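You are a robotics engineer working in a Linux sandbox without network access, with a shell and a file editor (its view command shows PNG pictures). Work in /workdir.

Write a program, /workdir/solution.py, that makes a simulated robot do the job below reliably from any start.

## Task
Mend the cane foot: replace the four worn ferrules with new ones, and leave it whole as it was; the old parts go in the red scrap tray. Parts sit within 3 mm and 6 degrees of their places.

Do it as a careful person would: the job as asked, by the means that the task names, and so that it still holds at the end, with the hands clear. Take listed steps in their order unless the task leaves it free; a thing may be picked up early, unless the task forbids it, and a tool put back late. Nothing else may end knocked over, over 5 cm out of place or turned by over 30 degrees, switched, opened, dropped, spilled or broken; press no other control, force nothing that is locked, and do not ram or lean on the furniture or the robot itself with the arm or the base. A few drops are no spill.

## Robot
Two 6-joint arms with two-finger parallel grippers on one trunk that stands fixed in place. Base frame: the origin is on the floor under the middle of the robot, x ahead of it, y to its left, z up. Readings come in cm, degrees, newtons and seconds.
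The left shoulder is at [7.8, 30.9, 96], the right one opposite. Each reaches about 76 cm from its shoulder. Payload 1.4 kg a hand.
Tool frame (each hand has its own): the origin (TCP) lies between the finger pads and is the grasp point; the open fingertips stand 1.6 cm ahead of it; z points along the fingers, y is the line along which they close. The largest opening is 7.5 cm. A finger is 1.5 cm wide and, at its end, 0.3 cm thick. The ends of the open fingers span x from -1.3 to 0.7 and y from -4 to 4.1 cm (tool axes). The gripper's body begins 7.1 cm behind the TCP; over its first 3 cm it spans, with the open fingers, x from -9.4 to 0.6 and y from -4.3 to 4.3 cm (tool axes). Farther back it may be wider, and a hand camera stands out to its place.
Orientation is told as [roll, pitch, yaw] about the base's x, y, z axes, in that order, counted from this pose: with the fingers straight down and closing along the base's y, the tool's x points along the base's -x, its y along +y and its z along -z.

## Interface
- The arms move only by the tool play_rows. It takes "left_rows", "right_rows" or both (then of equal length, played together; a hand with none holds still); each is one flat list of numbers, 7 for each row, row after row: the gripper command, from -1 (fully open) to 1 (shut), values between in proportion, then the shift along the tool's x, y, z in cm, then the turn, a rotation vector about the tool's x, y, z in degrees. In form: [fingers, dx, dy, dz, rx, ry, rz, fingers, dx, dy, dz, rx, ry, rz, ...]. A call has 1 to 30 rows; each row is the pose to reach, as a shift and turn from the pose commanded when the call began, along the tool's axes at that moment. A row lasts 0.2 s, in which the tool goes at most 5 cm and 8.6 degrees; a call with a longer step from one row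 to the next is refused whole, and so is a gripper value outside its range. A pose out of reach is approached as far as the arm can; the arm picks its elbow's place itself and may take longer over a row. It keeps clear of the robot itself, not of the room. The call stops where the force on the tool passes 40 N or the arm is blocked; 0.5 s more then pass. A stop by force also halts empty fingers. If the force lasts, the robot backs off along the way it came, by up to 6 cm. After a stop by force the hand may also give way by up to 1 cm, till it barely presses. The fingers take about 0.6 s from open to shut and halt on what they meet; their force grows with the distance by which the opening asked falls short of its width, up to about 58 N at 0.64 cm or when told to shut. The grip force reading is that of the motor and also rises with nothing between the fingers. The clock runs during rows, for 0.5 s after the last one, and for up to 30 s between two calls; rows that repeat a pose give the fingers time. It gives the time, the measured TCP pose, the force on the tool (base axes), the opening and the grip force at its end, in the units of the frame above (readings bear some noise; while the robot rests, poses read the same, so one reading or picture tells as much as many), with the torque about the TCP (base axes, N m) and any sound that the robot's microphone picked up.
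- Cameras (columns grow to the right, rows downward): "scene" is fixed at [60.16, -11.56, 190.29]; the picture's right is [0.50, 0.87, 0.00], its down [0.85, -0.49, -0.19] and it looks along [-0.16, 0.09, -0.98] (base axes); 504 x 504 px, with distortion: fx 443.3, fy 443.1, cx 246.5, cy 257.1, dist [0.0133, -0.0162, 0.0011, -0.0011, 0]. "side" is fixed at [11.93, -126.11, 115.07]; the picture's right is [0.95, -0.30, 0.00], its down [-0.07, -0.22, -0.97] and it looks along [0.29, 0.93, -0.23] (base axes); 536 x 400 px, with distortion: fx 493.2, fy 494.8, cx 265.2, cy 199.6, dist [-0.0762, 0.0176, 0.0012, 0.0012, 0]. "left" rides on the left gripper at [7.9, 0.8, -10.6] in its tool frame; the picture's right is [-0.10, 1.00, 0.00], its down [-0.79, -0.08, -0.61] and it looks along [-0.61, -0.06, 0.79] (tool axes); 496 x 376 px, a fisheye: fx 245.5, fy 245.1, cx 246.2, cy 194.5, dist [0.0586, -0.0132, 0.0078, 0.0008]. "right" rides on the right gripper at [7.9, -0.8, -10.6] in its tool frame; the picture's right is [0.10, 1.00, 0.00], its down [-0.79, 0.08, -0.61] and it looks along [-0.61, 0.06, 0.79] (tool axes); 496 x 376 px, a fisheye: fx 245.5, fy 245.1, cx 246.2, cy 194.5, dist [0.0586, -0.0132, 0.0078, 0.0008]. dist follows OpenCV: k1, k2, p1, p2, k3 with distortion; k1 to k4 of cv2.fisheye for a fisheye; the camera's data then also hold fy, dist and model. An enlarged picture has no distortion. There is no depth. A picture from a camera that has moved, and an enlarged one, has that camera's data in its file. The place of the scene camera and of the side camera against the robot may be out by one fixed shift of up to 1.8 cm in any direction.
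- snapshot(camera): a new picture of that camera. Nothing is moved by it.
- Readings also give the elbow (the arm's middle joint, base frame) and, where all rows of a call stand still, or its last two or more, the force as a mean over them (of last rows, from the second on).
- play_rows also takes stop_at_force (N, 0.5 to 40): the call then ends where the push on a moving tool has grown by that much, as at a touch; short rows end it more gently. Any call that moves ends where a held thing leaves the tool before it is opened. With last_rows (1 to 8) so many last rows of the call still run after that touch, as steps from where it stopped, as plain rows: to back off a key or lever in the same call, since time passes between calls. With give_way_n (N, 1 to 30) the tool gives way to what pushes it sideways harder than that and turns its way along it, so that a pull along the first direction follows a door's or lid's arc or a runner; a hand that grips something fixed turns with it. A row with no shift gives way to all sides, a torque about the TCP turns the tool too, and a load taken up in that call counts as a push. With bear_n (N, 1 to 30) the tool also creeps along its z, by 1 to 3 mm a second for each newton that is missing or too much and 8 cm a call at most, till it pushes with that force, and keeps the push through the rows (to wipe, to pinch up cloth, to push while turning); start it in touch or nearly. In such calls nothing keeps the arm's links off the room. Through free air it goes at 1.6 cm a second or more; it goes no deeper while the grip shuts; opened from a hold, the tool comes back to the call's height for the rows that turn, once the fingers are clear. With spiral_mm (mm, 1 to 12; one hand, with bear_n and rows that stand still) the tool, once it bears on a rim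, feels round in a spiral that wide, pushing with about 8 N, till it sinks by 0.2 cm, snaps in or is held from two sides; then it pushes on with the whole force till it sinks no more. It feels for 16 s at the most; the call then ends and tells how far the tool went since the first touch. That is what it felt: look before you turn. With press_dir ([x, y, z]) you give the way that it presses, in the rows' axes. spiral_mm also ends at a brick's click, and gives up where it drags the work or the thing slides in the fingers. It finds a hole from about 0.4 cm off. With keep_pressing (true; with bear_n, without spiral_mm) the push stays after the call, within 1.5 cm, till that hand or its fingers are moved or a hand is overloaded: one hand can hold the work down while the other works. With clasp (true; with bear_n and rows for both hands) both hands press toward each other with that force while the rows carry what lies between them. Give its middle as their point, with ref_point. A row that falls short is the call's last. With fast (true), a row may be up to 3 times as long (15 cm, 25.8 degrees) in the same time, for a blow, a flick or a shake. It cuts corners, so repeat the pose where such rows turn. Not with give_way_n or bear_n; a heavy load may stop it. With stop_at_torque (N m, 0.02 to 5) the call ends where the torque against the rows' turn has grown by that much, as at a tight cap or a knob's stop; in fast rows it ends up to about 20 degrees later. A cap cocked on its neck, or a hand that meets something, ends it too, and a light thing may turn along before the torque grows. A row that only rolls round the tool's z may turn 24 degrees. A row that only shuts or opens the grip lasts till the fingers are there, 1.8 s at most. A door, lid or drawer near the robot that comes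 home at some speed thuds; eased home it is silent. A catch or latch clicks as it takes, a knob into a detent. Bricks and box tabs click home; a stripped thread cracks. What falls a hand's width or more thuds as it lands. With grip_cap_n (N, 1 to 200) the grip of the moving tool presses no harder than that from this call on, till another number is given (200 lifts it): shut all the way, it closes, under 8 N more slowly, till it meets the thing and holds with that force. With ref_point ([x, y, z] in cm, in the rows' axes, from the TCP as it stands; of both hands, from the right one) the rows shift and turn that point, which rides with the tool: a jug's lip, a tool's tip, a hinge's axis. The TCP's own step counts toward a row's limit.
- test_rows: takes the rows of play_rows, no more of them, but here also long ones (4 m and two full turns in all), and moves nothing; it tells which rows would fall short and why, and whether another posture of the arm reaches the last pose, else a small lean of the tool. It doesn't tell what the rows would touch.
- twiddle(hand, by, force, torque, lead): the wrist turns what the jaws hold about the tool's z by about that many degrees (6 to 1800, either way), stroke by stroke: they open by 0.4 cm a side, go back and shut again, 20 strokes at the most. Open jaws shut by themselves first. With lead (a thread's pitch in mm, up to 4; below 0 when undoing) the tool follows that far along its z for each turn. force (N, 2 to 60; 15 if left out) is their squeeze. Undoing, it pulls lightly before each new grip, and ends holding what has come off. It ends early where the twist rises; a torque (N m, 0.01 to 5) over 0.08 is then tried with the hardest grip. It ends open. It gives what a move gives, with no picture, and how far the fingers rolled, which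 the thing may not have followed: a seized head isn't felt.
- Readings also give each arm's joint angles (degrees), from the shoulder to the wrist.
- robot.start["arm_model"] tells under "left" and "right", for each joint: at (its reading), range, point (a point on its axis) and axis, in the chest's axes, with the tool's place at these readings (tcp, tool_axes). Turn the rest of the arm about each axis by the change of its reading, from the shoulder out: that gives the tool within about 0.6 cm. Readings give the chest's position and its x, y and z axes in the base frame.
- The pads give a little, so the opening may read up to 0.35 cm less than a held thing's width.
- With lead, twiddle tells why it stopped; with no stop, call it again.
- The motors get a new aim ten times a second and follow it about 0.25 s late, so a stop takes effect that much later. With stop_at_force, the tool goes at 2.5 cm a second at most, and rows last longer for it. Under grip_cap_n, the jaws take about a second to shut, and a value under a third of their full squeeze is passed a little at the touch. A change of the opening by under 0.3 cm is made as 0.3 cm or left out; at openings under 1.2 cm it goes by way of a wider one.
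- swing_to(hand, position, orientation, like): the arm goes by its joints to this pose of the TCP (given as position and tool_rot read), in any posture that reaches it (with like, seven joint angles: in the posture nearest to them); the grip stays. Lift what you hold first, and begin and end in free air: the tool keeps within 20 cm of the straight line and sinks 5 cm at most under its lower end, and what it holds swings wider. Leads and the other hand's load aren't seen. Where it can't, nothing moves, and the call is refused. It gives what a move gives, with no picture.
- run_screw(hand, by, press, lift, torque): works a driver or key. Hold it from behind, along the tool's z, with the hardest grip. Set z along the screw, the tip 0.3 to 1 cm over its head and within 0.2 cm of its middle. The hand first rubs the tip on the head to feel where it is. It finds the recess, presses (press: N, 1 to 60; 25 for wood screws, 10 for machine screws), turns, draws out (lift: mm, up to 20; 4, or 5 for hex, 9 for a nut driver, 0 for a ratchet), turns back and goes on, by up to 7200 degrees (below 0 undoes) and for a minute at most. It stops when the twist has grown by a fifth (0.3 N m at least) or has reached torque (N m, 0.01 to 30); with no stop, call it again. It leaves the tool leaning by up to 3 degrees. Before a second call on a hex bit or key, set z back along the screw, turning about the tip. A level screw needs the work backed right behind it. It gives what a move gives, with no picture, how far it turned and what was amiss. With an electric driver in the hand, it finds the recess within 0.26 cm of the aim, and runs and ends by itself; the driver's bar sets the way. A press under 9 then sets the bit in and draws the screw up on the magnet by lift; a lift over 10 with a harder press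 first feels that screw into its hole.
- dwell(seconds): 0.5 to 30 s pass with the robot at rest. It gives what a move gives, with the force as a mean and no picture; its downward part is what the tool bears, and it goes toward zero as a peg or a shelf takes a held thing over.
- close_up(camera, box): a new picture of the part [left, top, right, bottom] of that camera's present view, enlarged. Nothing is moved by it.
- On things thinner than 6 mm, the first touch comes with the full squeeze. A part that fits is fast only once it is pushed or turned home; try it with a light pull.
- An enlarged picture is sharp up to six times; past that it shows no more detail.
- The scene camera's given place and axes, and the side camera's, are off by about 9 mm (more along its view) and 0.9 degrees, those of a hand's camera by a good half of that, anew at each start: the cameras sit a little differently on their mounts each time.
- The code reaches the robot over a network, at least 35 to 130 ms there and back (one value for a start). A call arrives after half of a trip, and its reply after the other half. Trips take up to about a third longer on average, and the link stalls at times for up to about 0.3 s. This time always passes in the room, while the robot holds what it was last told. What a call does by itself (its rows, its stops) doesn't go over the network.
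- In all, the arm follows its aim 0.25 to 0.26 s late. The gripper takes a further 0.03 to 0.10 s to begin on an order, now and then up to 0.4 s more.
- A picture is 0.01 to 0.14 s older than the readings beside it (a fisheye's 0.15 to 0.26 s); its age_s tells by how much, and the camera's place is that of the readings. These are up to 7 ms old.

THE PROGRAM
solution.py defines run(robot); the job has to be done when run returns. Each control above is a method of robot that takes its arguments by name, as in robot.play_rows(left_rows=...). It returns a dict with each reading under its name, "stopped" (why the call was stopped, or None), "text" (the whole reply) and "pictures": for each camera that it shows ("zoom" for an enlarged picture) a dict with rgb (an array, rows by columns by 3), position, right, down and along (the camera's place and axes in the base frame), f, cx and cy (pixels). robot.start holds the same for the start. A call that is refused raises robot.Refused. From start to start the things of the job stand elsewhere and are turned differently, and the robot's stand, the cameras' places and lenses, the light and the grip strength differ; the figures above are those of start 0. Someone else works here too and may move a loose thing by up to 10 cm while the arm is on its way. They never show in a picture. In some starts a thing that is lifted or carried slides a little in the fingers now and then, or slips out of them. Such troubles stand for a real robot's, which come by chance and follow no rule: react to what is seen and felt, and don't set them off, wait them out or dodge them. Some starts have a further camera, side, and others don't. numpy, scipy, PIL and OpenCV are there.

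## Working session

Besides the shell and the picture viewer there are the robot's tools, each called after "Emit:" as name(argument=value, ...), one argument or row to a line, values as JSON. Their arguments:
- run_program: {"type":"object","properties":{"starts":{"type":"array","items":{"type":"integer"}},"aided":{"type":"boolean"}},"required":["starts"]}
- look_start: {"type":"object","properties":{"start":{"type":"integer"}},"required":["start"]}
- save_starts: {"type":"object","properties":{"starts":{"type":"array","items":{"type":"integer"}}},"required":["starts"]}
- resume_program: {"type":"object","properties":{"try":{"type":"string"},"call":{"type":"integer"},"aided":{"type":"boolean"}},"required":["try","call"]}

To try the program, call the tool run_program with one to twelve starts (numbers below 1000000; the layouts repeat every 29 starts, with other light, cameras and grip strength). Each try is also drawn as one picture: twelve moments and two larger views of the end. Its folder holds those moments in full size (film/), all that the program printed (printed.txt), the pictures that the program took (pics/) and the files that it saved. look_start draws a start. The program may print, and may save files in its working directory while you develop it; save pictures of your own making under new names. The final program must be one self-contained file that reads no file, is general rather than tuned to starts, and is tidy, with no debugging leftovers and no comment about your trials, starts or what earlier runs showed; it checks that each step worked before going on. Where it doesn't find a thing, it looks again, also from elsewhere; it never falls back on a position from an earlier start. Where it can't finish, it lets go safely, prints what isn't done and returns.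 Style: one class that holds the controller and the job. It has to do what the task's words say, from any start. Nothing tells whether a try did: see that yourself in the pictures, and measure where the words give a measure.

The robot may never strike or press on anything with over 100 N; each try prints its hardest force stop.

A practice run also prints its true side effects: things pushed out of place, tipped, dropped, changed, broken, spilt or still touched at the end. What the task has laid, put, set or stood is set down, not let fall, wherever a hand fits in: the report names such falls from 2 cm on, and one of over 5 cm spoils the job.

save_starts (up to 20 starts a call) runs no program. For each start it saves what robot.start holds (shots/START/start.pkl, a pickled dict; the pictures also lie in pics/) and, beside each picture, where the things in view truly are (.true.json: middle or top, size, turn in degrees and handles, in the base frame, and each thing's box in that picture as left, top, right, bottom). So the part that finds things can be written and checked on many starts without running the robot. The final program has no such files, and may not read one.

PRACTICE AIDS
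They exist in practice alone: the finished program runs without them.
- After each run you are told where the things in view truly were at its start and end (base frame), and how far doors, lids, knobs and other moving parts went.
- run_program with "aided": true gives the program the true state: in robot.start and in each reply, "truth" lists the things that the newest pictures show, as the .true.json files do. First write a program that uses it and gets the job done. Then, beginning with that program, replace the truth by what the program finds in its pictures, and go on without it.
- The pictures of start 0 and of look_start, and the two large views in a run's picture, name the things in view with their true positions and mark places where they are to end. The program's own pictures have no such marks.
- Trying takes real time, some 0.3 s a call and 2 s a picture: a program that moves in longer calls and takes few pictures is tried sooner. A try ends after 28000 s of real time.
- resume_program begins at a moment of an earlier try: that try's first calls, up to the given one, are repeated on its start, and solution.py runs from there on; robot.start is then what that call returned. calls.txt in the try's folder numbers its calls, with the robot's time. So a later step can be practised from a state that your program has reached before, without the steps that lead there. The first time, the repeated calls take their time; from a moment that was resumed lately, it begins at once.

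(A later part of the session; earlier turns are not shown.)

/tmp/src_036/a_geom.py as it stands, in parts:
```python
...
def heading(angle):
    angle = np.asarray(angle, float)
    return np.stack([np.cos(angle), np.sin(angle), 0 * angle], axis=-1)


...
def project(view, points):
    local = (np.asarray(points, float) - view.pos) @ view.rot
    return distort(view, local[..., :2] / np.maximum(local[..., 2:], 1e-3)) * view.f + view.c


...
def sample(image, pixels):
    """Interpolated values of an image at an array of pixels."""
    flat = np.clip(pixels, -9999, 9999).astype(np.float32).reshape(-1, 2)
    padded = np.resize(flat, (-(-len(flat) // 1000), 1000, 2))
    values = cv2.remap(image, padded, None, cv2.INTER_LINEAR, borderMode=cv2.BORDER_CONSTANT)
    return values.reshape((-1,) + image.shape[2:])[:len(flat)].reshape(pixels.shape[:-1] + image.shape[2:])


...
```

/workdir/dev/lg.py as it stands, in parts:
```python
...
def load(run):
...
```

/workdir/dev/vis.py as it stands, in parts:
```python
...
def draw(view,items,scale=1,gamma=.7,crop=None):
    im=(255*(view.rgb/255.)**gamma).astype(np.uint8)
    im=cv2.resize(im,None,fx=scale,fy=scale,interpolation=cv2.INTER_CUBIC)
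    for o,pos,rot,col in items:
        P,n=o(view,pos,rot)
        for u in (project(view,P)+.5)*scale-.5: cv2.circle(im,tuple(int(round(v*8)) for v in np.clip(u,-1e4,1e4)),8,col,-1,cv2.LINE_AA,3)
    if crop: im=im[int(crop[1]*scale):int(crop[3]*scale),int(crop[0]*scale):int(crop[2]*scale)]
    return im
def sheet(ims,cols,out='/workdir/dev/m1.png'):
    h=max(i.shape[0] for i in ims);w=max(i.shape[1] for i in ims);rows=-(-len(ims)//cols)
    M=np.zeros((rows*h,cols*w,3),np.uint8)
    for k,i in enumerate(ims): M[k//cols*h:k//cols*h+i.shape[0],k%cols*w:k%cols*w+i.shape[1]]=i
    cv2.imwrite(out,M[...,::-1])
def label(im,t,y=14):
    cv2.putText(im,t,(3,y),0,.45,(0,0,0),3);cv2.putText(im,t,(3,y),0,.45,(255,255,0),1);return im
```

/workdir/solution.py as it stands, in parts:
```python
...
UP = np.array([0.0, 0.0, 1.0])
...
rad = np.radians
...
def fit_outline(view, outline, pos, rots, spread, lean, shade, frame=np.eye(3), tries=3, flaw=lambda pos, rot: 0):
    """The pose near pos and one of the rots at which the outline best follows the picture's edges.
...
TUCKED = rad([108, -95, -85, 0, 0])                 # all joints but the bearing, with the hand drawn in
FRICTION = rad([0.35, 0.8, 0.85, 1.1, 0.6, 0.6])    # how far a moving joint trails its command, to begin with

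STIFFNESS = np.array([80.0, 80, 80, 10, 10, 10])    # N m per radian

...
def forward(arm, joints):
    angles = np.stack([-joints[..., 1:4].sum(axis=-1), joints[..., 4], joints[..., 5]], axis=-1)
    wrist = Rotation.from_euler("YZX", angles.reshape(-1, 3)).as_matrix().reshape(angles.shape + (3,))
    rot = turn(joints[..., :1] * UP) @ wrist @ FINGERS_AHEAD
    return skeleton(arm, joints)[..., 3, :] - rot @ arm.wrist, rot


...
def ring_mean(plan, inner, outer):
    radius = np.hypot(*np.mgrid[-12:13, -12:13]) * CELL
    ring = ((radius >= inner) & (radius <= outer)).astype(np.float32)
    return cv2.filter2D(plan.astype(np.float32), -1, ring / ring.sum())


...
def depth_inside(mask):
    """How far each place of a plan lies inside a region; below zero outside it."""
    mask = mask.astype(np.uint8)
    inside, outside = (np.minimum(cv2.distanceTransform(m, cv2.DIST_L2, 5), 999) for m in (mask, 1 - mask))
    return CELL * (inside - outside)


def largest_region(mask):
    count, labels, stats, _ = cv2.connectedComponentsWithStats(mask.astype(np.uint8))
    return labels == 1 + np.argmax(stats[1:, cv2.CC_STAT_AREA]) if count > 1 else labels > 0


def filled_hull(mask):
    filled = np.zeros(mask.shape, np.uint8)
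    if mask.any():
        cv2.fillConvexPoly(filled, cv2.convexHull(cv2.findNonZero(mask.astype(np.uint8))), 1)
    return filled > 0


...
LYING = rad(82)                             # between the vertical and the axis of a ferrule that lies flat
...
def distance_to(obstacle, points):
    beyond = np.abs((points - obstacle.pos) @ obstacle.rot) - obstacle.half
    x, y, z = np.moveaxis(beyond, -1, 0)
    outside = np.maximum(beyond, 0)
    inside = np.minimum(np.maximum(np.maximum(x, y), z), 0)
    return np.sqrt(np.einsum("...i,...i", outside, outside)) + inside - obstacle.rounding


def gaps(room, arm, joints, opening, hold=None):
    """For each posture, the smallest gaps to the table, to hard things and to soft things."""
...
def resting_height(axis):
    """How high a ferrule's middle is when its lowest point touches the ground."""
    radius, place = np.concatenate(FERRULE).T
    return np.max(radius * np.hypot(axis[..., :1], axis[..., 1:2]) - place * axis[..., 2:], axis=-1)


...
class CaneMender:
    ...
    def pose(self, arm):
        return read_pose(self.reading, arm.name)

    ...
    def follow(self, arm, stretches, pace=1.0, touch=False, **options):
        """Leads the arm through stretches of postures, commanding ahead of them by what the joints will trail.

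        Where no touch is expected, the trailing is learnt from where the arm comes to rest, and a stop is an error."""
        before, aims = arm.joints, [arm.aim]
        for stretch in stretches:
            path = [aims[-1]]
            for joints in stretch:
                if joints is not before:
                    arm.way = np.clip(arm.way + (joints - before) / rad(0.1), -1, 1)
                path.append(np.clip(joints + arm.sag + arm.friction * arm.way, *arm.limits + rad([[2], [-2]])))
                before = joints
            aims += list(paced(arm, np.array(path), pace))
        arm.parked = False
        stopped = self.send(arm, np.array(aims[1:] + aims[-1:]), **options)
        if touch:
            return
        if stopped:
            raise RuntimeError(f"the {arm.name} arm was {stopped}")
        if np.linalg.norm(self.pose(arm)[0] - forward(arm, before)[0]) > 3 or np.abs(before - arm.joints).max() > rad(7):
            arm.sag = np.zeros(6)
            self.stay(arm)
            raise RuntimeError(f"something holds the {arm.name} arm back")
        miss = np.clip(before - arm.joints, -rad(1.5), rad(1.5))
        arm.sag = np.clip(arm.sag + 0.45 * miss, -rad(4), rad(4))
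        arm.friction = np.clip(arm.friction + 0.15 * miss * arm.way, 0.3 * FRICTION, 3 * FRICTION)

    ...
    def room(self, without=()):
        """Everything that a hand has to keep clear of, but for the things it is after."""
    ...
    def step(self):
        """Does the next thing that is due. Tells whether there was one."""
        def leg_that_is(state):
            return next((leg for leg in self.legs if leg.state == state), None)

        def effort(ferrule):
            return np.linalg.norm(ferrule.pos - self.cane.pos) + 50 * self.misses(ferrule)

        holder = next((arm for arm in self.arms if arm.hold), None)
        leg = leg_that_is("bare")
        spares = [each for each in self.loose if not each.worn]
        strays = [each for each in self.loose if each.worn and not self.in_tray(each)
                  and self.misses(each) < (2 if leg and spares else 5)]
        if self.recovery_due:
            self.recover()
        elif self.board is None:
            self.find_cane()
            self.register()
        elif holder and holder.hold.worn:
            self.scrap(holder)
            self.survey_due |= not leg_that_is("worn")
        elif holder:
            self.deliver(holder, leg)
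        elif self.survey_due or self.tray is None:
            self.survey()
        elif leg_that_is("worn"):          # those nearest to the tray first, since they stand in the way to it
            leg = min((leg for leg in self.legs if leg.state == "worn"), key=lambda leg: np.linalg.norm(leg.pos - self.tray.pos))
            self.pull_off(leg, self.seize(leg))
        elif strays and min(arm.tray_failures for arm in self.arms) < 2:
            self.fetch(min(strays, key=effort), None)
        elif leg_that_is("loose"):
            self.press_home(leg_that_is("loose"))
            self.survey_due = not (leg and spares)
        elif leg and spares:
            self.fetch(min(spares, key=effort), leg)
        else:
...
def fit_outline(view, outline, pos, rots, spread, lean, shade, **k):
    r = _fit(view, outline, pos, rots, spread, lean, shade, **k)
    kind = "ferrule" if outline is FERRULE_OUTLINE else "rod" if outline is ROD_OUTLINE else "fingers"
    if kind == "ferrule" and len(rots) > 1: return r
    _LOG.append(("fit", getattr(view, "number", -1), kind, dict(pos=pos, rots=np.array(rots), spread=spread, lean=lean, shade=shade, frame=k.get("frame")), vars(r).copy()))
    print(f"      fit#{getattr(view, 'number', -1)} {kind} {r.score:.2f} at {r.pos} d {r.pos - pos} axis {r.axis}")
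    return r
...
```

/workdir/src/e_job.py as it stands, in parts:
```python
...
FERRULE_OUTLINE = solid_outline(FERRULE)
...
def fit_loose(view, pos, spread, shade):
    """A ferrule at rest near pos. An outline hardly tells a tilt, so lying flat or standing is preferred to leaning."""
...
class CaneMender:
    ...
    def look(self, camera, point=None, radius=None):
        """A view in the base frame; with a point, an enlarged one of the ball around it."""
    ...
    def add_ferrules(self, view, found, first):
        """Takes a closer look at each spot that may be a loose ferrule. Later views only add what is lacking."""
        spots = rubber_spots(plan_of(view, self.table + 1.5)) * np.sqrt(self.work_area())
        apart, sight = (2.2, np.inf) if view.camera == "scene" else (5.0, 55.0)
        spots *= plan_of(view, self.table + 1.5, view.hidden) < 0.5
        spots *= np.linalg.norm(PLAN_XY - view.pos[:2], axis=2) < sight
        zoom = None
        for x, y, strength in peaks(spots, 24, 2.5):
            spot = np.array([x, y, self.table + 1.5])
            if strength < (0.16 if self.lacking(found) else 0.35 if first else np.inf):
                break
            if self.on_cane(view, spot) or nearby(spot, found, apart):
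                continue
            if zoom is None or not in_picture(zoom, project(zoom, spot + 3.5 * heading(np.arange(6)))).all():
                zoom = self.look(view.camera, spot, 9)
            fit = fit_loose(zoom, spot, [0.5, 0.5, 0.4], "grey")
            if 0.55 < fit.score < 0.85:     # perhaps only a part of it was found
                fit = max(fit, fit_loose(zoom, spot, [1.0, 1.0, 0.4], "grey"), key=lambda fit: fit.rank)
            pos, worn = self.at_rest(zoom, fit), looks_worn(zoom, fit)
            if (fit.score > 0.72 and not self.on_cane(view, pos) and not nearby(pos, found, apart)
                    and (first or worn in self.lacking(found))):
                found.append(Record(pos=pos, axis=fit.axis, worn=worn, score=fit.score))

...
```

```bash
cd /workdir && python - <<'E'
s=open('src/e_job.py').read()
old='''            if 0.55 < fit.score < 0.85:     # perhaps only a part of it was found
                fit = max(fit, fit_loose(zoom, spot, [1.0, 1.0, 0.4], "grey"), key=lambda fit: fit.rank)
'''
assert old in s
open('src/e_job.py','w').write(s.replace(old,''))
E
cat dev/t17.py; cat dev/lg.py; cat dev/dbg.py
```

```text
# survey fits of middling score: what does a wider second fit give?
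import sys,glob,re
sys.path.insert(0,'/workdir/dev')
from lg import *
np.set_printoptions(suppress=True,precision=1,linewidth=200)
for run in sys.argv[1:]:
    V,F,P=load(run);done=[]
    for f in F:
        if f.kind=='ferrule' and 'rots' not in f.args and f.n in V and f.args['spread'][2]==0.4 and .55<f.score<.85:
            if any(np.linalg.norm(f.pos-p)<.5 for p in done): continue
            done.append(f.pos)
            r=fit_loose(V[f.n],f.args['pos'],[1,1,.4],'grey')
            print(run,f.n,V[f.n].camera,f'{f.score:.2f}->{r.score:.2f}',f.pos,r.pos,'***' if r.score>.72>f.score else '',flush=True)
import sys,pickle,glob
sys.path.insert(0,'/workdir/src');sys.path.insert(0,'/workdir/dev')
from e_job import *
import e_job
from vis import draw,sheet,label
def load(run):
    L=pickle.load(open(f'/workdir/runs/{run}/log.pkl','rb'))
    V={};files=sorted((f for f in glob.glob(f'/workdir/runs/{run}/pics/*.png') if '/000_' not in f),key=lambda f:int(f.split('/')[-1].split('_')[0]))
    for e in L:
        if e[0]=='view':
            d=dict(e[2]);d['rgb']=cv2.imread(files[len(V)])[...,::-1].copy();d['hidden']=cv2.imdecode(d['hidden'],0).astype(np.float32);d['slopes']={}
            V[e[1]]=Record(**d,joints=e[3],truth=e[4])
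    F=[Record(n=e[1],kind=e[2],args=e[3],**e[4]) for e in L if e[0]=='fit']
    P=[e for e in L if e[0]=='play']
    return V,F,P
def outline_of(f): return FERRULE_OUTLINE if f.kind=='ferrule' else ROD_OUTLINE
def show(V,F,ns,size=320,gamma=.7,plain=False):
    ims=[]
    for n in ns:
        v=V[n];fs=[f for f in F if f.n==n]
        im=draw(v,[] if plain else [(outline_of(f),f.pos,f.rot,(0,255,0) if f.kind=='ferrule' else (0,255,255)) for f in fs],size/v.rgb.shape[1],gamma)
        ims.append(label(im,f'{n} '+' '.join(f'{f.score:.2f}' for f in fs)))
    return ims
if __name__=='__main__':
    ims=[];size=int(sys.argv[2])
    for a in sys.argv[3:]:
        if '_' in a: V,F,P=load(a)
        else: ims+=show(V,F,[abs(int(a))],size,plain=a[0]=='-')
    sheet(ims,int(sys.argv[1]))
# ---- development logging (not part of the final program)
import time as _time, pickle as _pickle, traceback as _tb
np.set_printoptions(suppress=True, linewidth=200, precision=2)
_LOG = []
_fit = fit_outline
_JOB = []
def _t():
    return _JOB[0].reading.get("t", 0) if _JOB else 0
def fit_outline(view, outline, pos, rots, spread, lean, shade, **k):
    r = _fit(view, outline, pos, rots, spread, lean, shade, **k)
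    kind = "ferrule" if outline is FERRULE_OUTLINE else "rod" if outline is ROD_OUTLINE else "fingers"
    if kind == "ferrule" and len(rots) > 1: return r
    _LOG.append(("fit", getattr(view, "number", -1), kind, dict(pos=pos, rots=np.array(rots), spread=spread, lean=lean, shade=shade, frame=k.get("frame")), vars(r).copy()))
    print(f"      fit#{getattr(view, 'number', -1)} {kind} {r.score:.2f} at {r.pos} d {r.pos - pos} axis {r.axis}")
    return r
_fl = fit_loose
def fit_loose(view, pos, spread, shade):
    r = _fl(view, pos, spread, shade)
    _LOG.append(("fit", view.number, "ferrule", dict(pos=pos, spread=spread, shade=shade), vars(r).copy()))
    print(f"      loose#{view.number} {r.score:.2f} at {r.pos} d {r.pos - pos} axis {r.axis}"); return r
_ft, _wn, _tm = find_tray, looks_worn, tray_has_moved
def find_tray(view, table, area):
    r = _ft(view, table, area); _LOG.append(("tray", getattr(view, "number", -1), table, vars(r).copy()))
    print(f"      tray#{getattr(view, 'number', -1)}", r); return r
def tray_has_moved(view, tray):
    r = _tm(view, tray); print("      tray moved", r); return r
class Logged(CaneMender):
    def __init__(self, robot):
        self.calls = 0
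        super().__init__(robot)
        _JOB[:] = [self]
    def look(self, camera, point=None, radius=None):
        v = super().look(camera, point, radius)
        self.calls += 1
        v.number = self.calls
        d = {k: x for k, x in vars(v).items() if k not in ("slopes", "rgb", "hidden")}
        d["hidden"] = cv2.imencode(".png", v.hidden.astype(np.uint8))[1]
        _LOG.append(("view", self.calls, d, {a.name: a.joints for a in self.arms}, self.reading.get("truth")))
        return v
    def send(self, arm, aims, *more, **how):
        if _t() > 1100: raise TimeoutError("development cap")
        stopped = super().send(arm, aims, *more, **how); ok = not stopped
        self.calls += -(-len(aims) // 30)
        r = self.reading
        _LOG.append(("play", self.calls, arm.name, aims, arm.joints, {k: x for k, x in r.items() if k not in ("pictures", "text")}))
        heard = [l for l in self.told.split("\n") if "sound" in l or "heard" in l or "click" in l or "thud" in l]
        if not ok or heard: print("      STOP" if not ok else "      HEARD", self.calls, stopped, heard)
        return stopped
    def stay(self, arm):
        super().stay(arm); self.calls += 1
    def follow(self, arm, stretches, pace=1.0, touch=False, **o):
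        ok = super().follow(arm, stretches, pace, touch, **o)
        p, R = forward(arm, np.array(stretches[-1][-1])); q, S = self.pose(arm)
        print(f"    {self.calls} t{_t():.0f} {arm.name[0]} at {q} t {np.degrees(np.arcsin(-S[2, 0])):.0f} az {np.degrees(np.arctan2(-S[0, 1], S[1, 1])):.0f} miss {q - p} F {self.reading[arm.name + '_force']} w {self.width(arm)}" + (" touch" if touch else ""))
        return ok
def _wrap(name):
    def method(self, *a, **k):
        t0 = _time.process_time()
        print(f"{name} #{self.calls} t{_t():.0f}", *[x.pos for x in a if hasattr(x, "pos")])
        r = getattr(CaneMender, name)(self, *a, **k)
        if name == "survey": print("   loose", [(f.pos.round(1).tolist(), "worn" if f.worn else "new") for f in self.loose], "tray", self.tray and self.tray.pos, "board", self.board.pos)
        if name == "register": print("   shift", self.scene_shift, "cane", self.cane.pos, "tray", self.tray)
        if name == "plan_pick": print("   ->", r[0].name, "hold", r[1].pos, r[1].axis, f"cpu {_time.process_time() - t0:.1f}")
        return r
    setattr(Logged, name, method)
for _n in "find_cane register survey seize pull_off scrap fetch plan_pick lay_down put_on press_home recover".split(): _wrap(_n)
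def run(robot):
    import io, contextlib, re
    t0 = _time.time()
    buf = io.StringIO()
    with contextlib.redirect_stdout(buf):
        try:
            Logged(robot).run()
        except Exception:
            print(_tb.format_exc())
        print(f"END calls {_JOB[0].calls} t {_t():.0f} cpu {_time.process_time():.0f} wall {_time.time() - t0:.0f}")
    text = buf.getvalue()
    if type(robot).__name__ == "Mock":
        print(text, end="")
    else:
        _pickle.dump(_LOG, open("log.pkl", "wb"))
        open("trace.txt", "w").write(text)
        print("; ".join(l[:70] for l in text.split("\n") if re.match("Trouble|Not done|END|Traceback|.*Error", l))[-420:])
```

```bash
cd /workdir && cat > dev/t18.py <<'E'
import sys
sys.path.insert(0,'/workdir/dev')
from lg import *
np.set_printoptions(suppress=True,precision=1,linewidth=200)
V,F,P=load('037_start3049')
ims=[]
for f in F:
    if f.kind=='ferrule' and 'rots' not in f.args and np.linalg.norm(f.args['pos'][:2]-[9,57])<5:
        v=V[f.n]
        print(f.n,v.camera,f'{f.score:.2f}',f.args['pos'],f.pos,f.axis, v.hidden.mean())
        im=draw(v,[(FERRULE_OUTLINE,f.pos,f.rot,(0,255,0))],400/v.rgb.shape[1],.7)
        h=cv2.resize(v.hidden,im.shape[1::-1]); im=(im*(1-.4*h[...,None])).astype(np.uint8)
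        ims.append(label(im,str(f.n)))
        v.hidden*=0
        r=fit_loose(v,f.args['pos'],f.args['spread'],'grey'); print('  nomask',r.score,r.pos,r.axis)
        r=fit_loose(v,f.args['pos'],f.args['spread'],'black'); print('  black',r.score,r.pos,r.axis)
sheet(ims[:6],3)
E
python dev/t18.py; grep -n "ferrule" runs/037_start3049/*.txt | grep -i "truly" | head -3
```

```text
67 scene 0.67 [10.3 57.7 75.2] [10.  58.6 75.7] [-0.1  0.  -1. ] 0.50954664
  nomask 0.9482091069221497 [ 9.3 57.8 75.5] [ 0.8 -0.2  0.5]
  black 0.8668328523635864 [ 9.2 57.9 75.5] [ 0.8 -0.2  0.5]
127 scene 0.68 [10.3 58.  75.2] [10.  58.7 75.6] [-0.1  0.  -1. ] 0.5243213
  nomask 0.9505950212478638 [ 9.2 57.9 75.5] [ 0.8 -0.2  0.5]
  black 0.876139223575592 [ 9.2 57.9 75.4] [ 0.8 -0.2  0.5]
234 scene 0.69 [10.3 58.  75.2] [10.1 58.5 75.5] [ 0.1 -0.8  0.5] 0.5380724
  nomask 0.9467689990997314 [ 9.2 57.9 75.4] [ 0.8 -0.2  0.5]
  black 0.8698740005493164 [ 9.2 58.  75.3] [ 0.8 -0.2  0.5]
244 scene 0.65 [10.3 58.  75.2] [10.  58.7 75.6] [-0.1  0.  -1. ] 0.5380724
  nomask 0.9477283358573914 [ 9.2 57.9 75.4] [ 0.8 -0.2  0.5]
  black 0.8746280074119568 [ 9.2 58.  75.4] [ 0.8 -0.2  0.5]
320 scene 0.65 [10.7 58.  75.2] [10.  58.7 75.6] [-0.1  0.  -1. ] 0.51736504
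  nomask 0.9485161900520325 [ 9.3 57.8 75.6] [ 0.8 -0.2  0.5]
  black 0.8706316947937012 [ 9.2 57.9 75.5] [ 0.8 -0.2  0.5]
407 scene 0.66 [10.3 58.  75.2] [10.  58.7 75.6] [-0.  0. -1.] 0.51795554
  nomask 0.9470044374465942 [ 9.2 57.9 75.5] [ 0.8 -0.2  0.5]
  black 0.8698312640190125 [ 9.2 57.9 75.4] [ 0.8 -0.2  0.5]
```

View /workdir/dev/m1.png

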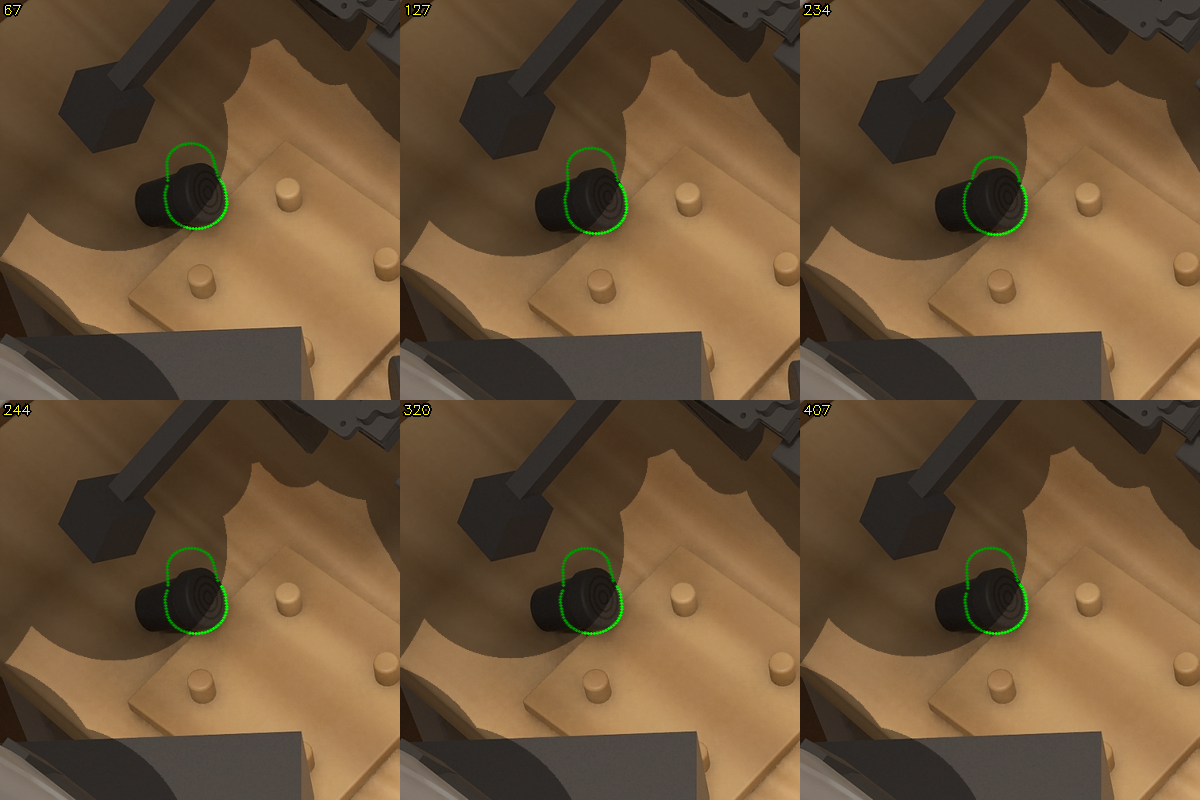

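```bash
cd /workdir && cat > dev/t19.py <<'E'
# survey fits in scene zooms that touch the arm mask: with and without it
import sys,glob
sys.path.insert(0,'/workdir/dev')
from lg import *
np.set_printoptions(suppress=True,precision=1,linewidth=200)
ims=[];n=0
for run in sys.argv[2:]:
    try: V,F,P=load(run)
    except Exception as e: print(run,e); continue
    done=[]
    for f in F:
        if f.kind=='ferrule' and 'rots' not in f.args and f.n in V and f.args['spread'][2]==0.4 and V[f.n].camera=='scene':
            v=V[f.n]
            ring=project(v,f.args['pos']+2.5*heading(np.arange(12)*np.pi/6))
            if sample(v.hidden,ring).max()<.5: continue
            if any(np.linalg.norm(f.args['pos']-p)<.7 for p in done): continue
            done.append(f.args['pos']); n+=1
            u=Record(**vars(v)); u.hidden=0*v.hidden
            r=fit_loose(u,f.args['pos'],f.args['spread'],'grey')
            flag=(r.score>.72)!=(f.score>.72)
            print(run,f.n,f'{f.score:.2f}->{r.score:.2f}',f.pos,r.pos,'***' if flag else '',flush=True)
            if flag or (r.score>.72 and np.linalg.norm(r.pos-f.pos)>.5):
                im=draw(v,[(FERRULE_OUTLINE,f.pos,f.rot,(0,255,0)),(FERRULE_OUTLINE,r.pos,r.rot,(255,0,255))],300/v.rgb.shape[1],.7)
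                ims.append(label(im,f'{run[-4:]} {f.n} {f.score:.2f}>{r.score:.2f}'))
print(n)
if ims:
    sheet(ims[:25],5); import shutil; shutil.copy('/workdir/dev/m1.png',sys.argv[1])
E
(python dev/t19.py /tmp/a.png $(ls runs | grep -E '^(037)_start') > /tmp/a.txt 2>&1 &  python dev/t19.py /tmp/b.png $(ls runs | grep -E '^(035|036)_start') > /tmp/b.txt 2>&1; wait); grep -c . /tmp/a.txt /tmp/b.txt; grep '\*\*\*' /tmp/a.txt /tmp/b.txt
```

```text
/tmp/a.txt:39
/tmp/b.txt:42
/tmp/a.txt:037_start3031 40 0.63->0.93 [13.  64.8 75.2] [13.1 65.1 74.8] ***
/tmp/a.txt:037_start3049 67 0.67->0.95 [10.  58.6 75.7] [ 9.3 57.8 75.5] ***
/tmp/a.txt:037_start3049 128 0.75->0.67 [24.1 62.8 75.6] [24.  62.9 75.5] ***
/tmp/a.txt:037_start3118 44 0.40->0.94 [36.8 23.9 75.1] [36.6 22.9 75.1] ***
/tmp/a.txt:037_start3118 91 0.48->0.88 [31.4 28.7 75.1] [31.5 28.8 74.9] ***
/tmp/a.txt:037_start3165 174 0.88->0.46 [-8.2 44.8 75. ] [-8.2 44.8 75. ] ***
/tmp/b.txt:035_start102 44 0.58->0.86 [29.6 39.3 75.4] [29.8 39.4 74.7] ***
/tmp/b.txt:035_start102 52 0.83->0.39 [13.  56.5 75.2] [12.9 56.7 75.4] ***
/tmp/b.txt:035_start102 52 0.74->0.38 [13.  56.8 75.1] [13.  56.8 75.1] ***
/tmp/b.txt:035_start102 98 0.77->0.37 [12.4 57.1 75.3] [12.3 57.2 75.4] ***
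/tmp/b.txt:035_start102 98 0.80->0.35 [12.4 57.2 75. ] [12.2 57.5 75. ] ***
/tmp/b.txt:035_start102 138 0.78->0.36 [11.6 57.9 75.1] [11.2 58.1 75.1] ***
/tmp/b.txt:035_start131 376 0.75->0.38 [ 6.3 62.8 75. ] [ 6.3 62.7 75.1] ***
/tmp/b.txt:035_start131 376 0.75->0.39 [ 6.3 62.6 75.3] [ 6.3 62.5 75.3] ***
/tmp/b.txt:035_start131 658 0.80->0.39 [ 5.7 63.2 75. ] [ 5.6 63.3 75. ] ***
/tmp/b.txt:035_start131 665 0.75->0.37 [ 5.7 63.2 75.2] [ 5.8 63.  75.3] ***
/tmp/b.txt:035_start62 90 0.55->0.95 [11.1 57.5 74.7] [ 9.8 57.7 75. ] ***
/tmp/b.txt:035_start73 54 0.40->0.93 [36.7 23.6 75.2] [36.5 22.7 75. ] ***
/tmp/b.txt:035_start91 72 0.74->0.33 [ 6.5 52.9 75.3] [ 6.4 53.1 75.3] ***
/tmp/b.txt:035_start91 116 0.76->0.32 [ 6.9 52.7 75.1] [ 6.5 52.9 75.1] ***
/tmp/b.txt:035_start91 134 0.77->0.37 [ 6.9 52.7 75.2] [ 6.9 52.7 75.2] ***
/tmp/b.txt:035_start91 158 0.76->0.37 [ 7.4 52.3 75.4] [ 7.4 52.2 75.4] ***
```

View /tmp/a.png

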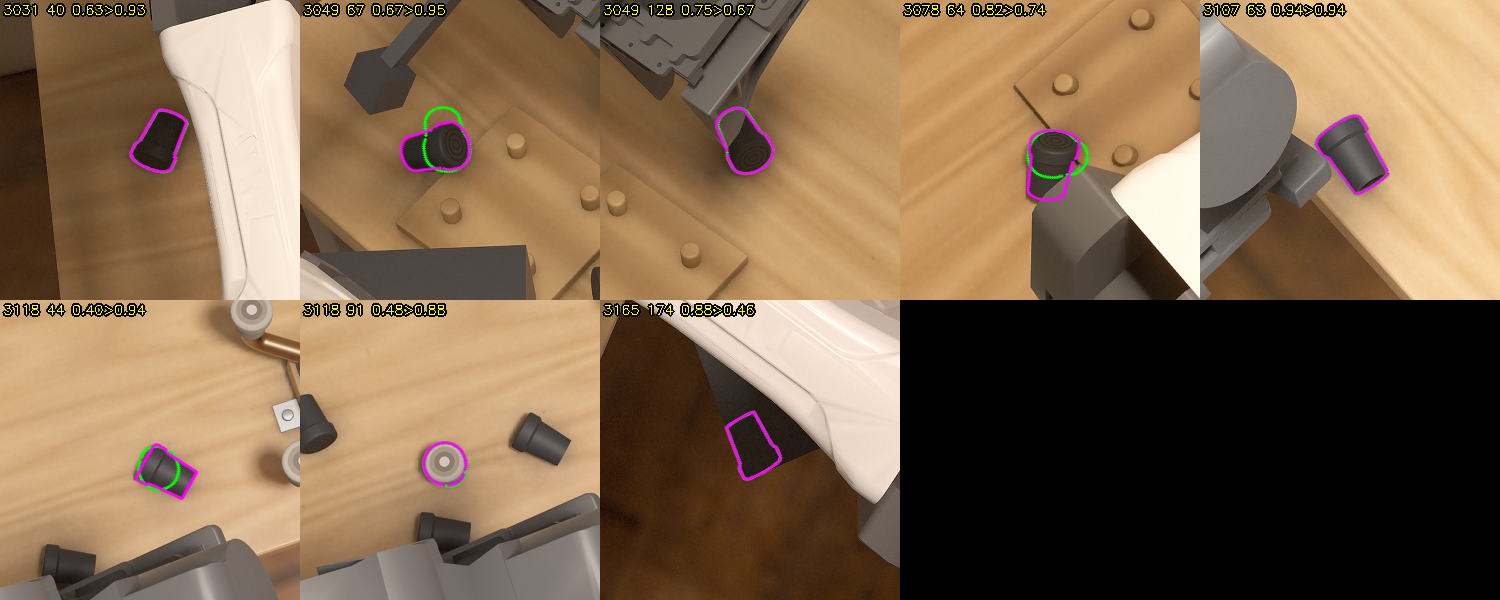

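View /tmp/b.png

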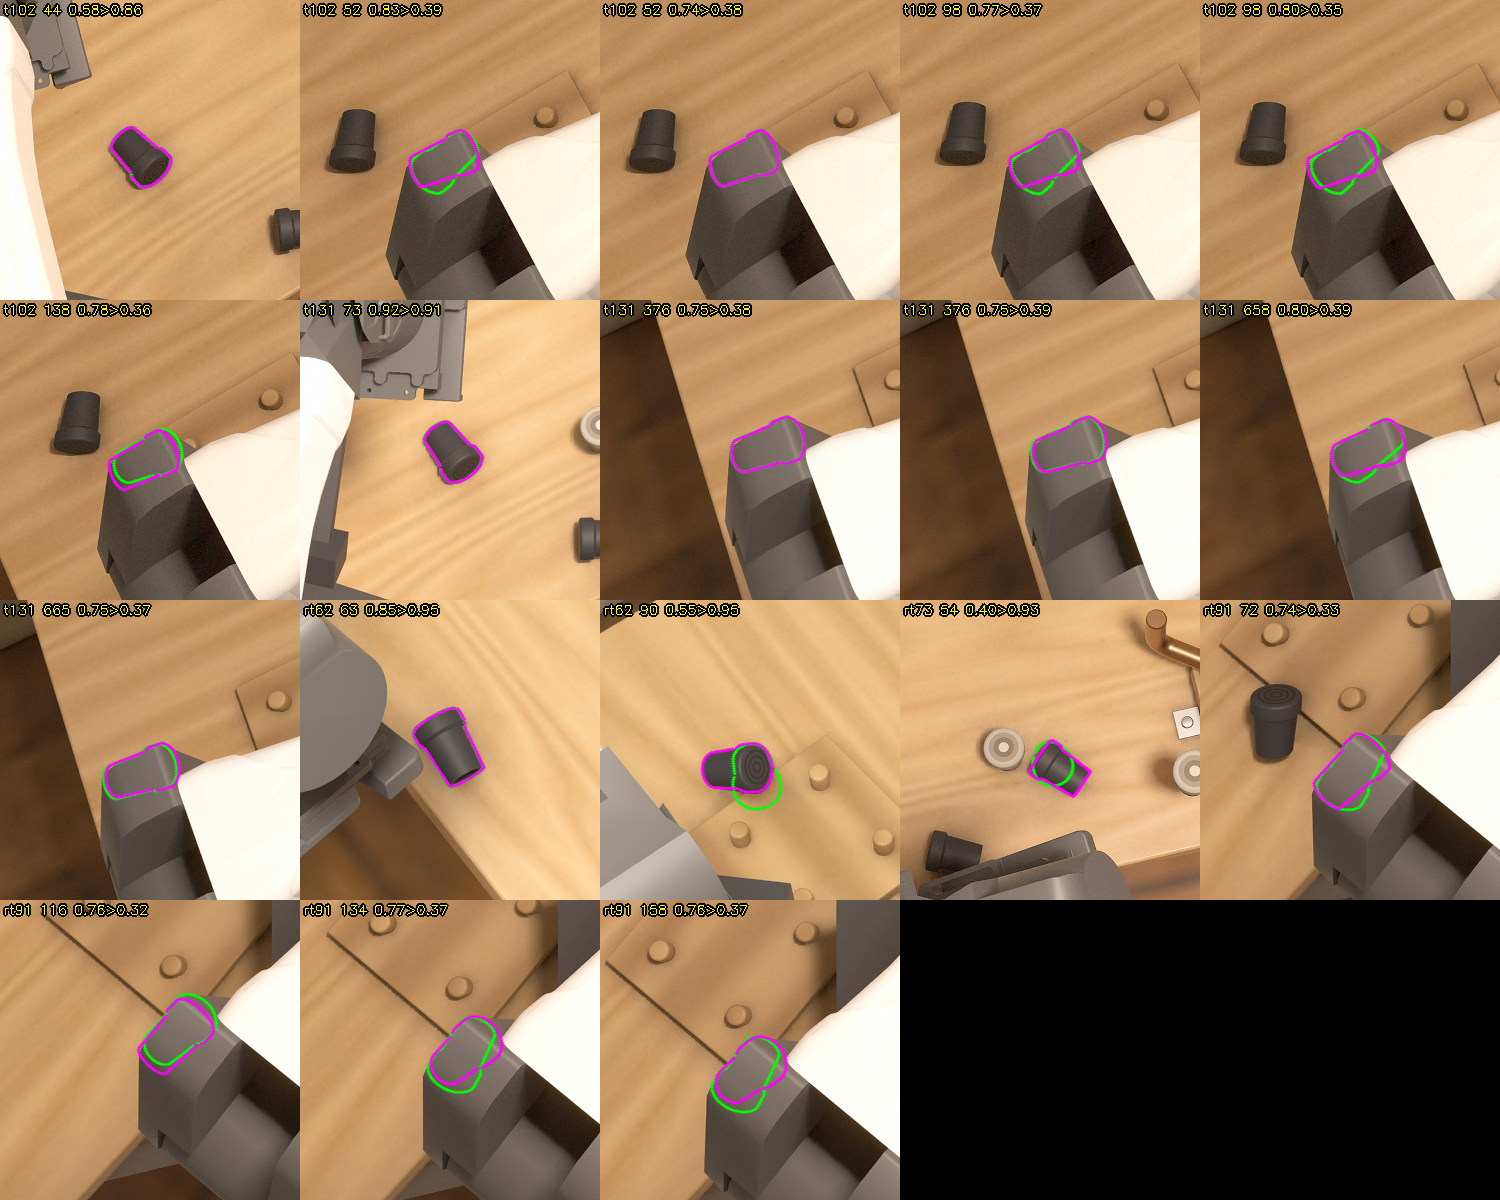

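```bash
cd /workdir && python - <<'E'
s=open('src/e_job.py').read()
old='''                zoom = self.look(view.camera, spot, 9)
'''
assert old in s
s=s.replace(old,old+'''                zoom.hidden[:] = 0          # only a whole outline tells a ferrule from a corner of the robot
''')
open('src/e_job.py','w').write(s)
E
awk 'length>120{print FILENAME":"FNR": "length": "$0}' src/*.py; cat dev/build.py
```

```text
src/b_arm.py:79: 121:     return np.maximum(np.linalg.norm(np.diff(pos, axis=-2), axis=-1) / 4.2, np.arccos(np.clip(cosine, -1, 1)) / rad(7.4))
src/c_scene.py:95: 122:     paper = filled_hull(largest_region(ring_mean(pale & (top > 0) & (ring_mean(printed > 0.04, 0, 4) > 0.1), 0, 1) > 0.7))
src/d_plan.py:85: 124:     table, hard, soft = (gap.reshape(len(rises), -1).min(axis=0) for gap in gaps(room, arm, joints.reshape(-1, 6), opening))
src/e_job.py:19: 124:     fits = [(fit_outline(view, FERRULE_OUTLINE, pos, rots, spread, rad(lean), shade), bonus) for rots, lean, bonus in kinds]
src/e_job.py:190: 121:         if np.linalg.norm(self.pose(arm)[0] - forward(arm, before)[0]) > 3 or np.abs(before - arm.joints).max() > rad(7):
src/e_job.py:327: 122:             fits = [fit_outline(zoom, FERRULE_OUTLINE, top - 2 * UP, [np.eye(3)], [0.4, 0.4, 0.3], 0.005, "grey", tries=2)
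src/e_job.py:616: 123:             return np.full(len(holds), 9 * arm.tray_failures + max(np.linalg.norm((self.tray.pos - arm.base)[:2]) - 70, 0))
src/e_job.py:623: 121:         space = np.min([distance_to(obstacle, spots) for obstacle in room.blocks] + [self.tabletop, -self.paper], axis=0)
src/e_job.py:649: 121:         return np.c_[places[station, :2], self.table + resting_height(axes)], axes, onward[station] + 10 * (tilt - LYING)
src/e_job.py:670: 121:         """A loose ferrule's pose as the hand camera sees it; if it isn't at its place, it is looked for around there."""
src/e_job.py:731: 121:         """A view of the ferrule in the fitter's hand and of the leg's top, and that ferrule's pose. Updates the hold."""
src/e_job.py:849: 129:             leg = min((leg for leg in self.legs if leg.state == "worn"), key=lambda leg: np.linalg.norm(leg.pos - self.tray.pos))
import re,sys
parts=[open(f'/workdir/src/{n}.py').read() for n in('a_geom','b_arm','c_scene','d_plan','e_job')]
s=parts[0]+''.join(re.sub(r'^from \w+ import \*\n','',p) for p in parts[1:])
for extra in sys.argv[1:]: s+='\n\n'+open(f'/workdir/dev/{extra}.py').read()
open('/workdir/solution.py','w').write(s)
```

```bash
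cd /workdir && python - <<'E'
def sub(f,*pairs):
    s=open(f'src/{f}.py').read()
    for a,b in zip(pairs[::2],pairs[1::2]):
        assert s.count(a)==1,(f,a)
        s=s.replace(a,b)
    open(f'src/{f}.py','w').write(s)
sub('b_arm','''    return np.maximum(np.linalg.norm(np.diff(pos, axis=-2), axis=-1) / 4.2, np.arccos(np.clip(cosine, -1, 1)) / rad(7.4))
''','''    shifts, turns = np.linalg.norm(np.diff(pos, axis=-2), axis=-1), np.arccos(np.clip(cosine, -1, 1))
    return np.maximum(shifts / 4.2, turns / rad(7.4))
''','''to begin with

STIFFNESS''','''to begin with
STIFFNESS''')
sub('c_scene','''    paper = filled_hull(largest_region(ring_mean(pale & (top > 0) & (ring_mean(printed > 0.04, 0, 4) > 0.1), 0, 1) > 0.7))
    return top, depth_inside(paper)
''','''    paper = ring_mean(pale & (top > 0) & (ring_mean(printed > 0.04, 0, 4) > 0.1), 0, 1) > 0.7
    return top, depth_inside(filled_hull(largest_region(paper)))
''')
sub('d_plan','''    table, hard, soft = (gap.reshape(len(rises), -1).min(axis=0) for gap in gaps(room, arm, joints.reshape(-1, 6), opening))
''','''    table, hard, soft = np.reshape(gaps(room, arm, joints.reshape(-1, 6), opening), (3, len(rises), -1)).min(axis=1)
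''')
sub('e_job','''    fits = [(fit_outline(view, FERRULE_OUTLINE, pos, rots, spread, rad(lean), shade), bonus) for rots, lean, bonus in kinds]
''','''    fits = [(fit_outline(view, FERRULE_OUTLINE, pos, rots, spread, rad(lean), shade), bonus)
            for rots, lean, bonus in kinds]
''','''        if np.linalg.norm(self.pose(arm)[0] - forward(arm, before)[0]) > 3 or np.abs(before - arm.joints).max() > rad(7):
''','''        miss = before - arm.joints
        if np.linalg.norm(self.pose(arm)[0] - forward(arm, before)[0]) > 3 or np.abs(miss).max() > rad(7):
''','''        miss = np.clip(before - arm.joints, -rad(1.5), rad(1.5))
''','''        miss = np.clip(miss, -rad(1.5), rad(1.5))
''','''            fits = [fit_outline(zoom, FERRULE_OUTLINE, top - 2 * UP, [np.eye(3)], [0.4, 0.4, 0.3], 0.005, "grey", tries=2)
                    for top in tops]
''','''            fits = [fit_outline(zoom, FERRULE_OUTLINE, middle, [np.eye(3)], [0.4, 0.4, 0.3], 0.005, "grey", tries=2)
                    for middle in tops - 2 * UP]
''','''            return np.full(len(holds), 9 * arm.tray_failures + max(np.linalg.norm((self.tray.pos - arm.base)[:2]) - 70, 0))
''','''            stretch = max(np.linalg.norm((self.tray.pos - arm.base)[:2]) - 70, 0)
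            return np.full(len(holds), 9 * arm.tray_failures + stretch)
''','''        space = np.min([distance_to(obstacle, spots) for obstacle in room.blocks] + [self.tabletop, -self.paper], axis=0)
''','''        space = np.min([self.tabletop, -self.paper] + [distance_to(thing, spots) for thing in room.blocks], axis=0)
''','''        return np.c_[places[station, :2], self.table + resting_height(axes)], axes, onward[station] + 10 * (tilt - LYING)
''','''        places = np.c_[places[station, :2], self.table + resting_height(axes)]
        return places, axes, onward[station] + 10 * (tilt - LYING)
''','''"""A loose ferrule's pose as the hand camera sees it; if it isn't at its place, it is looked for around there."""''',
'''"""A loose ferrule's pose as the hand camera sees it, at its place or else around there."""''',
'''"""A view of the ferrule in the fitter's hand and of the leg's top, and that ferrule's pose. Updates the hold."""''',
'''"""A view of the held ferrule and the leg's top, and that ferrule's pose. Updates the hold."""''',
'''        elif leg_that_is("worn"):          # those nearest to the tray first, since they stand in the way to it
            leg = min((leg for leg in self.legs if leg.state == "worn"), key=lambda leg: np.linalg.norm(leg.pos - self.tray.pos))
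''','''        elif worn:                          # those nearest to the tray first, since they stand in the way to it
            leg = min(worn, key=lambda leg: np.linalg.norm(leg.pos - self.tray.pos))
''','''        leg = leg_that_is("bare")
        spares''','''        leg, worn = leg_that_is("bare"), [each for each in self.legs if each.state == "worn"]
        spares''','''            self.survey_due |= not leg_that_is("worn")
''','''            self.survey_due |= not worn
''')
E
awk 'length>120{print FILENAME":"FNR": "length": "$0}' src/*.py; python dev/build.py dbg; python -m pyflakes solution.py 2>&1 | head; (TROUBLE=1 timeout 560 python dev/mock.py 15 10 > /tmp/m1.txt 2>&1 & TROUBLE=1 timeout 560 python dev/mock.py 4 27 > /tmp/m2.txt 2>&1; wait); cat /tmp/m1.txt /tmp/m2.txt | cut -c1-400
```

```text
python3.13: No module named pyflakes
15 fitted 4 scrap 4 t 502 wall 172 relays 6 gap (0.09, 'cane', 43) ['SLIP', 'fall 15.8', 'MOVED', 'SLIP', 'fall 14.5', 'SLIP', 'fall 5.4', 'rim 0.22', 'SLIP'] ['the left arm was the thing left the tool', 'the right arm was the thing left the tool', 'the left arm was the thing left the tool', 'the left arm was the thing left the tool'] Done: four new ferrules are fitted, and the worn ones are in th
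10 fitted 4 scrap 4 t 379 wall 74 relays 4 gap (0.04, 'cane', 372) ['SLIP', 'fall 12.0', 'MOVED', 'rim 0.21', 'rim 0.22'] ['the right arm was the thing left the tool'] Done: four new ferrules are fitted, and the worn ones are in the scrap tray.
4 fitted 3 scrap 4 t 481 wall 283 relays 1 gap (-0.01, 'cane', 294) ['MOVED', 'SLIP', 'fall 6.1', 'SLIP', 'fall 15.2', 'SLIP', 'fall 12.7'] ['the left hand shut on 0.0 cm, which is no ferrule', 'the left arm was the thing left the tool', 'the left arm was the thing left the tool', 'the left arm was the thing left the tool'] Not done: 1 new ferrules are not fitted, 0 worn ones are not in the tray.
27 fitted 4 scrap 4 t 574 wall 175 relays 7 gap (-0.63, 'table', 358) ['SLIP', 'SLIP', 'fall 9.8', 'SLIP', 'fall 14.3', 'SLIP', 'MOVED', 'SLIP', 'SLIP'] ['a ferrule has slipped out of the right hand', 'the right arm was the thing left the tool', 'a ferrule has slipped out of the right hand', 'no ferrule is to be seen on a leg'] Done: four new ferrules are fitted, and the worn ones are in the scrap
```

```bash
cd /workdir && grep -nE "^(survey|fetch|seize|pull_off|scrap|lay_down|put_on|press_home|recover|Trouble|   loose|Not)|SLIP|fall|MOVED" /tmp/mock_4.txt | cut -c1-330 | tail -42
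```

```text
327:recover #252 t338
328:survey #253 t339
361:   loose [([65.5, 16.1, 75.7], 'new'), ([56.2, 31.7, 76.3], 'worn'), ([56.1, 26.5, 76.3], 'worn'), ([60.3, 28.7, 76.3], 'worn'), ([51.2, 35.3, 76.3], 'worn')] tray [56.44 30.92 74.25] board [15.33 51.67 74.25]
362:fetch #285 t353 [65.46 16.1  75.7 ] [61.24 15.62 84.65]
364:Trouble: no way to pick up a ferrule
365:recover #285 t353
366:survey #285 t353
401:   loose [([65.5, 16.1, 75.7], 'new'), ([56.2, 31.7, 76.3], 'worn'), ([60.3, 28.7, 76.3], 'worn'), ([56.1, 26.5, 76.3], 'worn'), ([51.2, 35.3, 76.3], 'worn')] tray [56.51 30.9  74.25] board [15.33 51.67 74.25]
402:fetch #319 t371 [65.46 16.1  75.7 ] [61.24 15.62 84.65]
404:Trouble: no way to pick up a ferrule
405:recover #319 t371
406:survey #319 t371
440:   loose [([65.5, 16.1, 75.7], 'new'), ([56.2, 31.7, 76.3], 'worn'), ([60.3, 28.7, 76.3], 'worn'), ([56.1, 26.5, 76.3], 'worn'), ([51.2, 35.3, 76.3], 'worn')] tray [56.37 30.57 74.25] board [15.33 51.67 74.25]
441:fetch #353 t390 [65.46 16.1  75.7 ] [61.24 15.62 84.65]
443:Trouble: no way to pick up a ferrule
444:recover #353 t390
445:survey #353 t390
477:   loose [([65.5, 16.1, 75.7], 'new'), ([56.2, 31.7, 76.3], 'worn'), ([60.3, 28.7, 76.3], 'worn'), ([56.1, 26.5, 76.3], 'worn'), ([51.2, 35.3, 76.3], 'worn')] tray [56.23 30.64 74.25] board [15.33 51.67 74.25]
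478:fetch #385 t408 [65.46 16.1  75.7 ] [61.24 15.62 84.65]
480:Trouble: no way to pick up a ferrule
481:recover #385 t408
482:survey #385 t408
515:   loose [([65.5, 16.1, 75.7], 'new'), ([56.2, 31.7, 76.3], 'worn'), ([60.3, 28.7, 76.3], 'worn'), ([56.1, 26.5, 76.3], 'worn'), ([51.2, 35.3, 76.3], 'worn')] tray [56.25 30.65 74.25] board [15.33 51.67 74.25]
516:fetch #417 t426 [65.46 16.1  75.7 ] [61.24 15.62 84.65]
518:Trouble: no way to pick up a ferrule
519:recover #417 t426
520:survey #417 t426
555:   loose [([65.5, 16.1, 75.7], 'new'), ([56.2, 31.7, 76.3], 'worn'), ([56.1, 26.5, 76.3], 'worn'), ([60.3, 28.7, 76.3], 'worn'), ([51.2, 35.3, 76.3], 'worn')] tray [56.41 30.93 74.25] board [15.33 51.67 74.25]
556:fetch #451 t444 [65.46 16.1  75.7 ] [61.24 15.62 84.65]
558:Trouble: no way to pick up a ferrule
559:recover #451 t444
560:survey #451 t444
594:   loose [([65.5, 16.1, 75.7], 'new'), ([56.2, 31.7, 76.3], 'worn'), ([60.3, 28.7, 76.3], 'worn'), ([56.1, 26.5, 76.3], 'worn'), ([51.2, 35.3, 76.3], 'worn')] tray [56.34 30.58 74.25] board [15.33 51.67 74.25]
595:fetch #484 t462 [65.46 16.1  75.7 ] [61.24 15.62 84.65]
597:Trouble: no way to pick up a ferrule
598:recover #484 t462
599:survey #484 t462
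633:   loose [([65.5, 16.1, 75.7], 'new'), ([56.2, 31.7, 76.3], 'worn'), ([60.3, 28.7, 76.3], 'worn'), ([56.1, 26.5, 76.3], 'worn'), ([51.2, 35.3, 76.3], 'worn')] tray [56.5  30.91 74.25] board [15.33 51.67 74.25]
634:fetch #518 t481 [65.46 16.1  75.7 ] [61.24 15.62 84.65]
636:Trouble: no way to pick up a ferrule
637:recover #518 t481
638:Not done: 1 new ferrules are not fitted, 0 worn ones are not in the tray.
```

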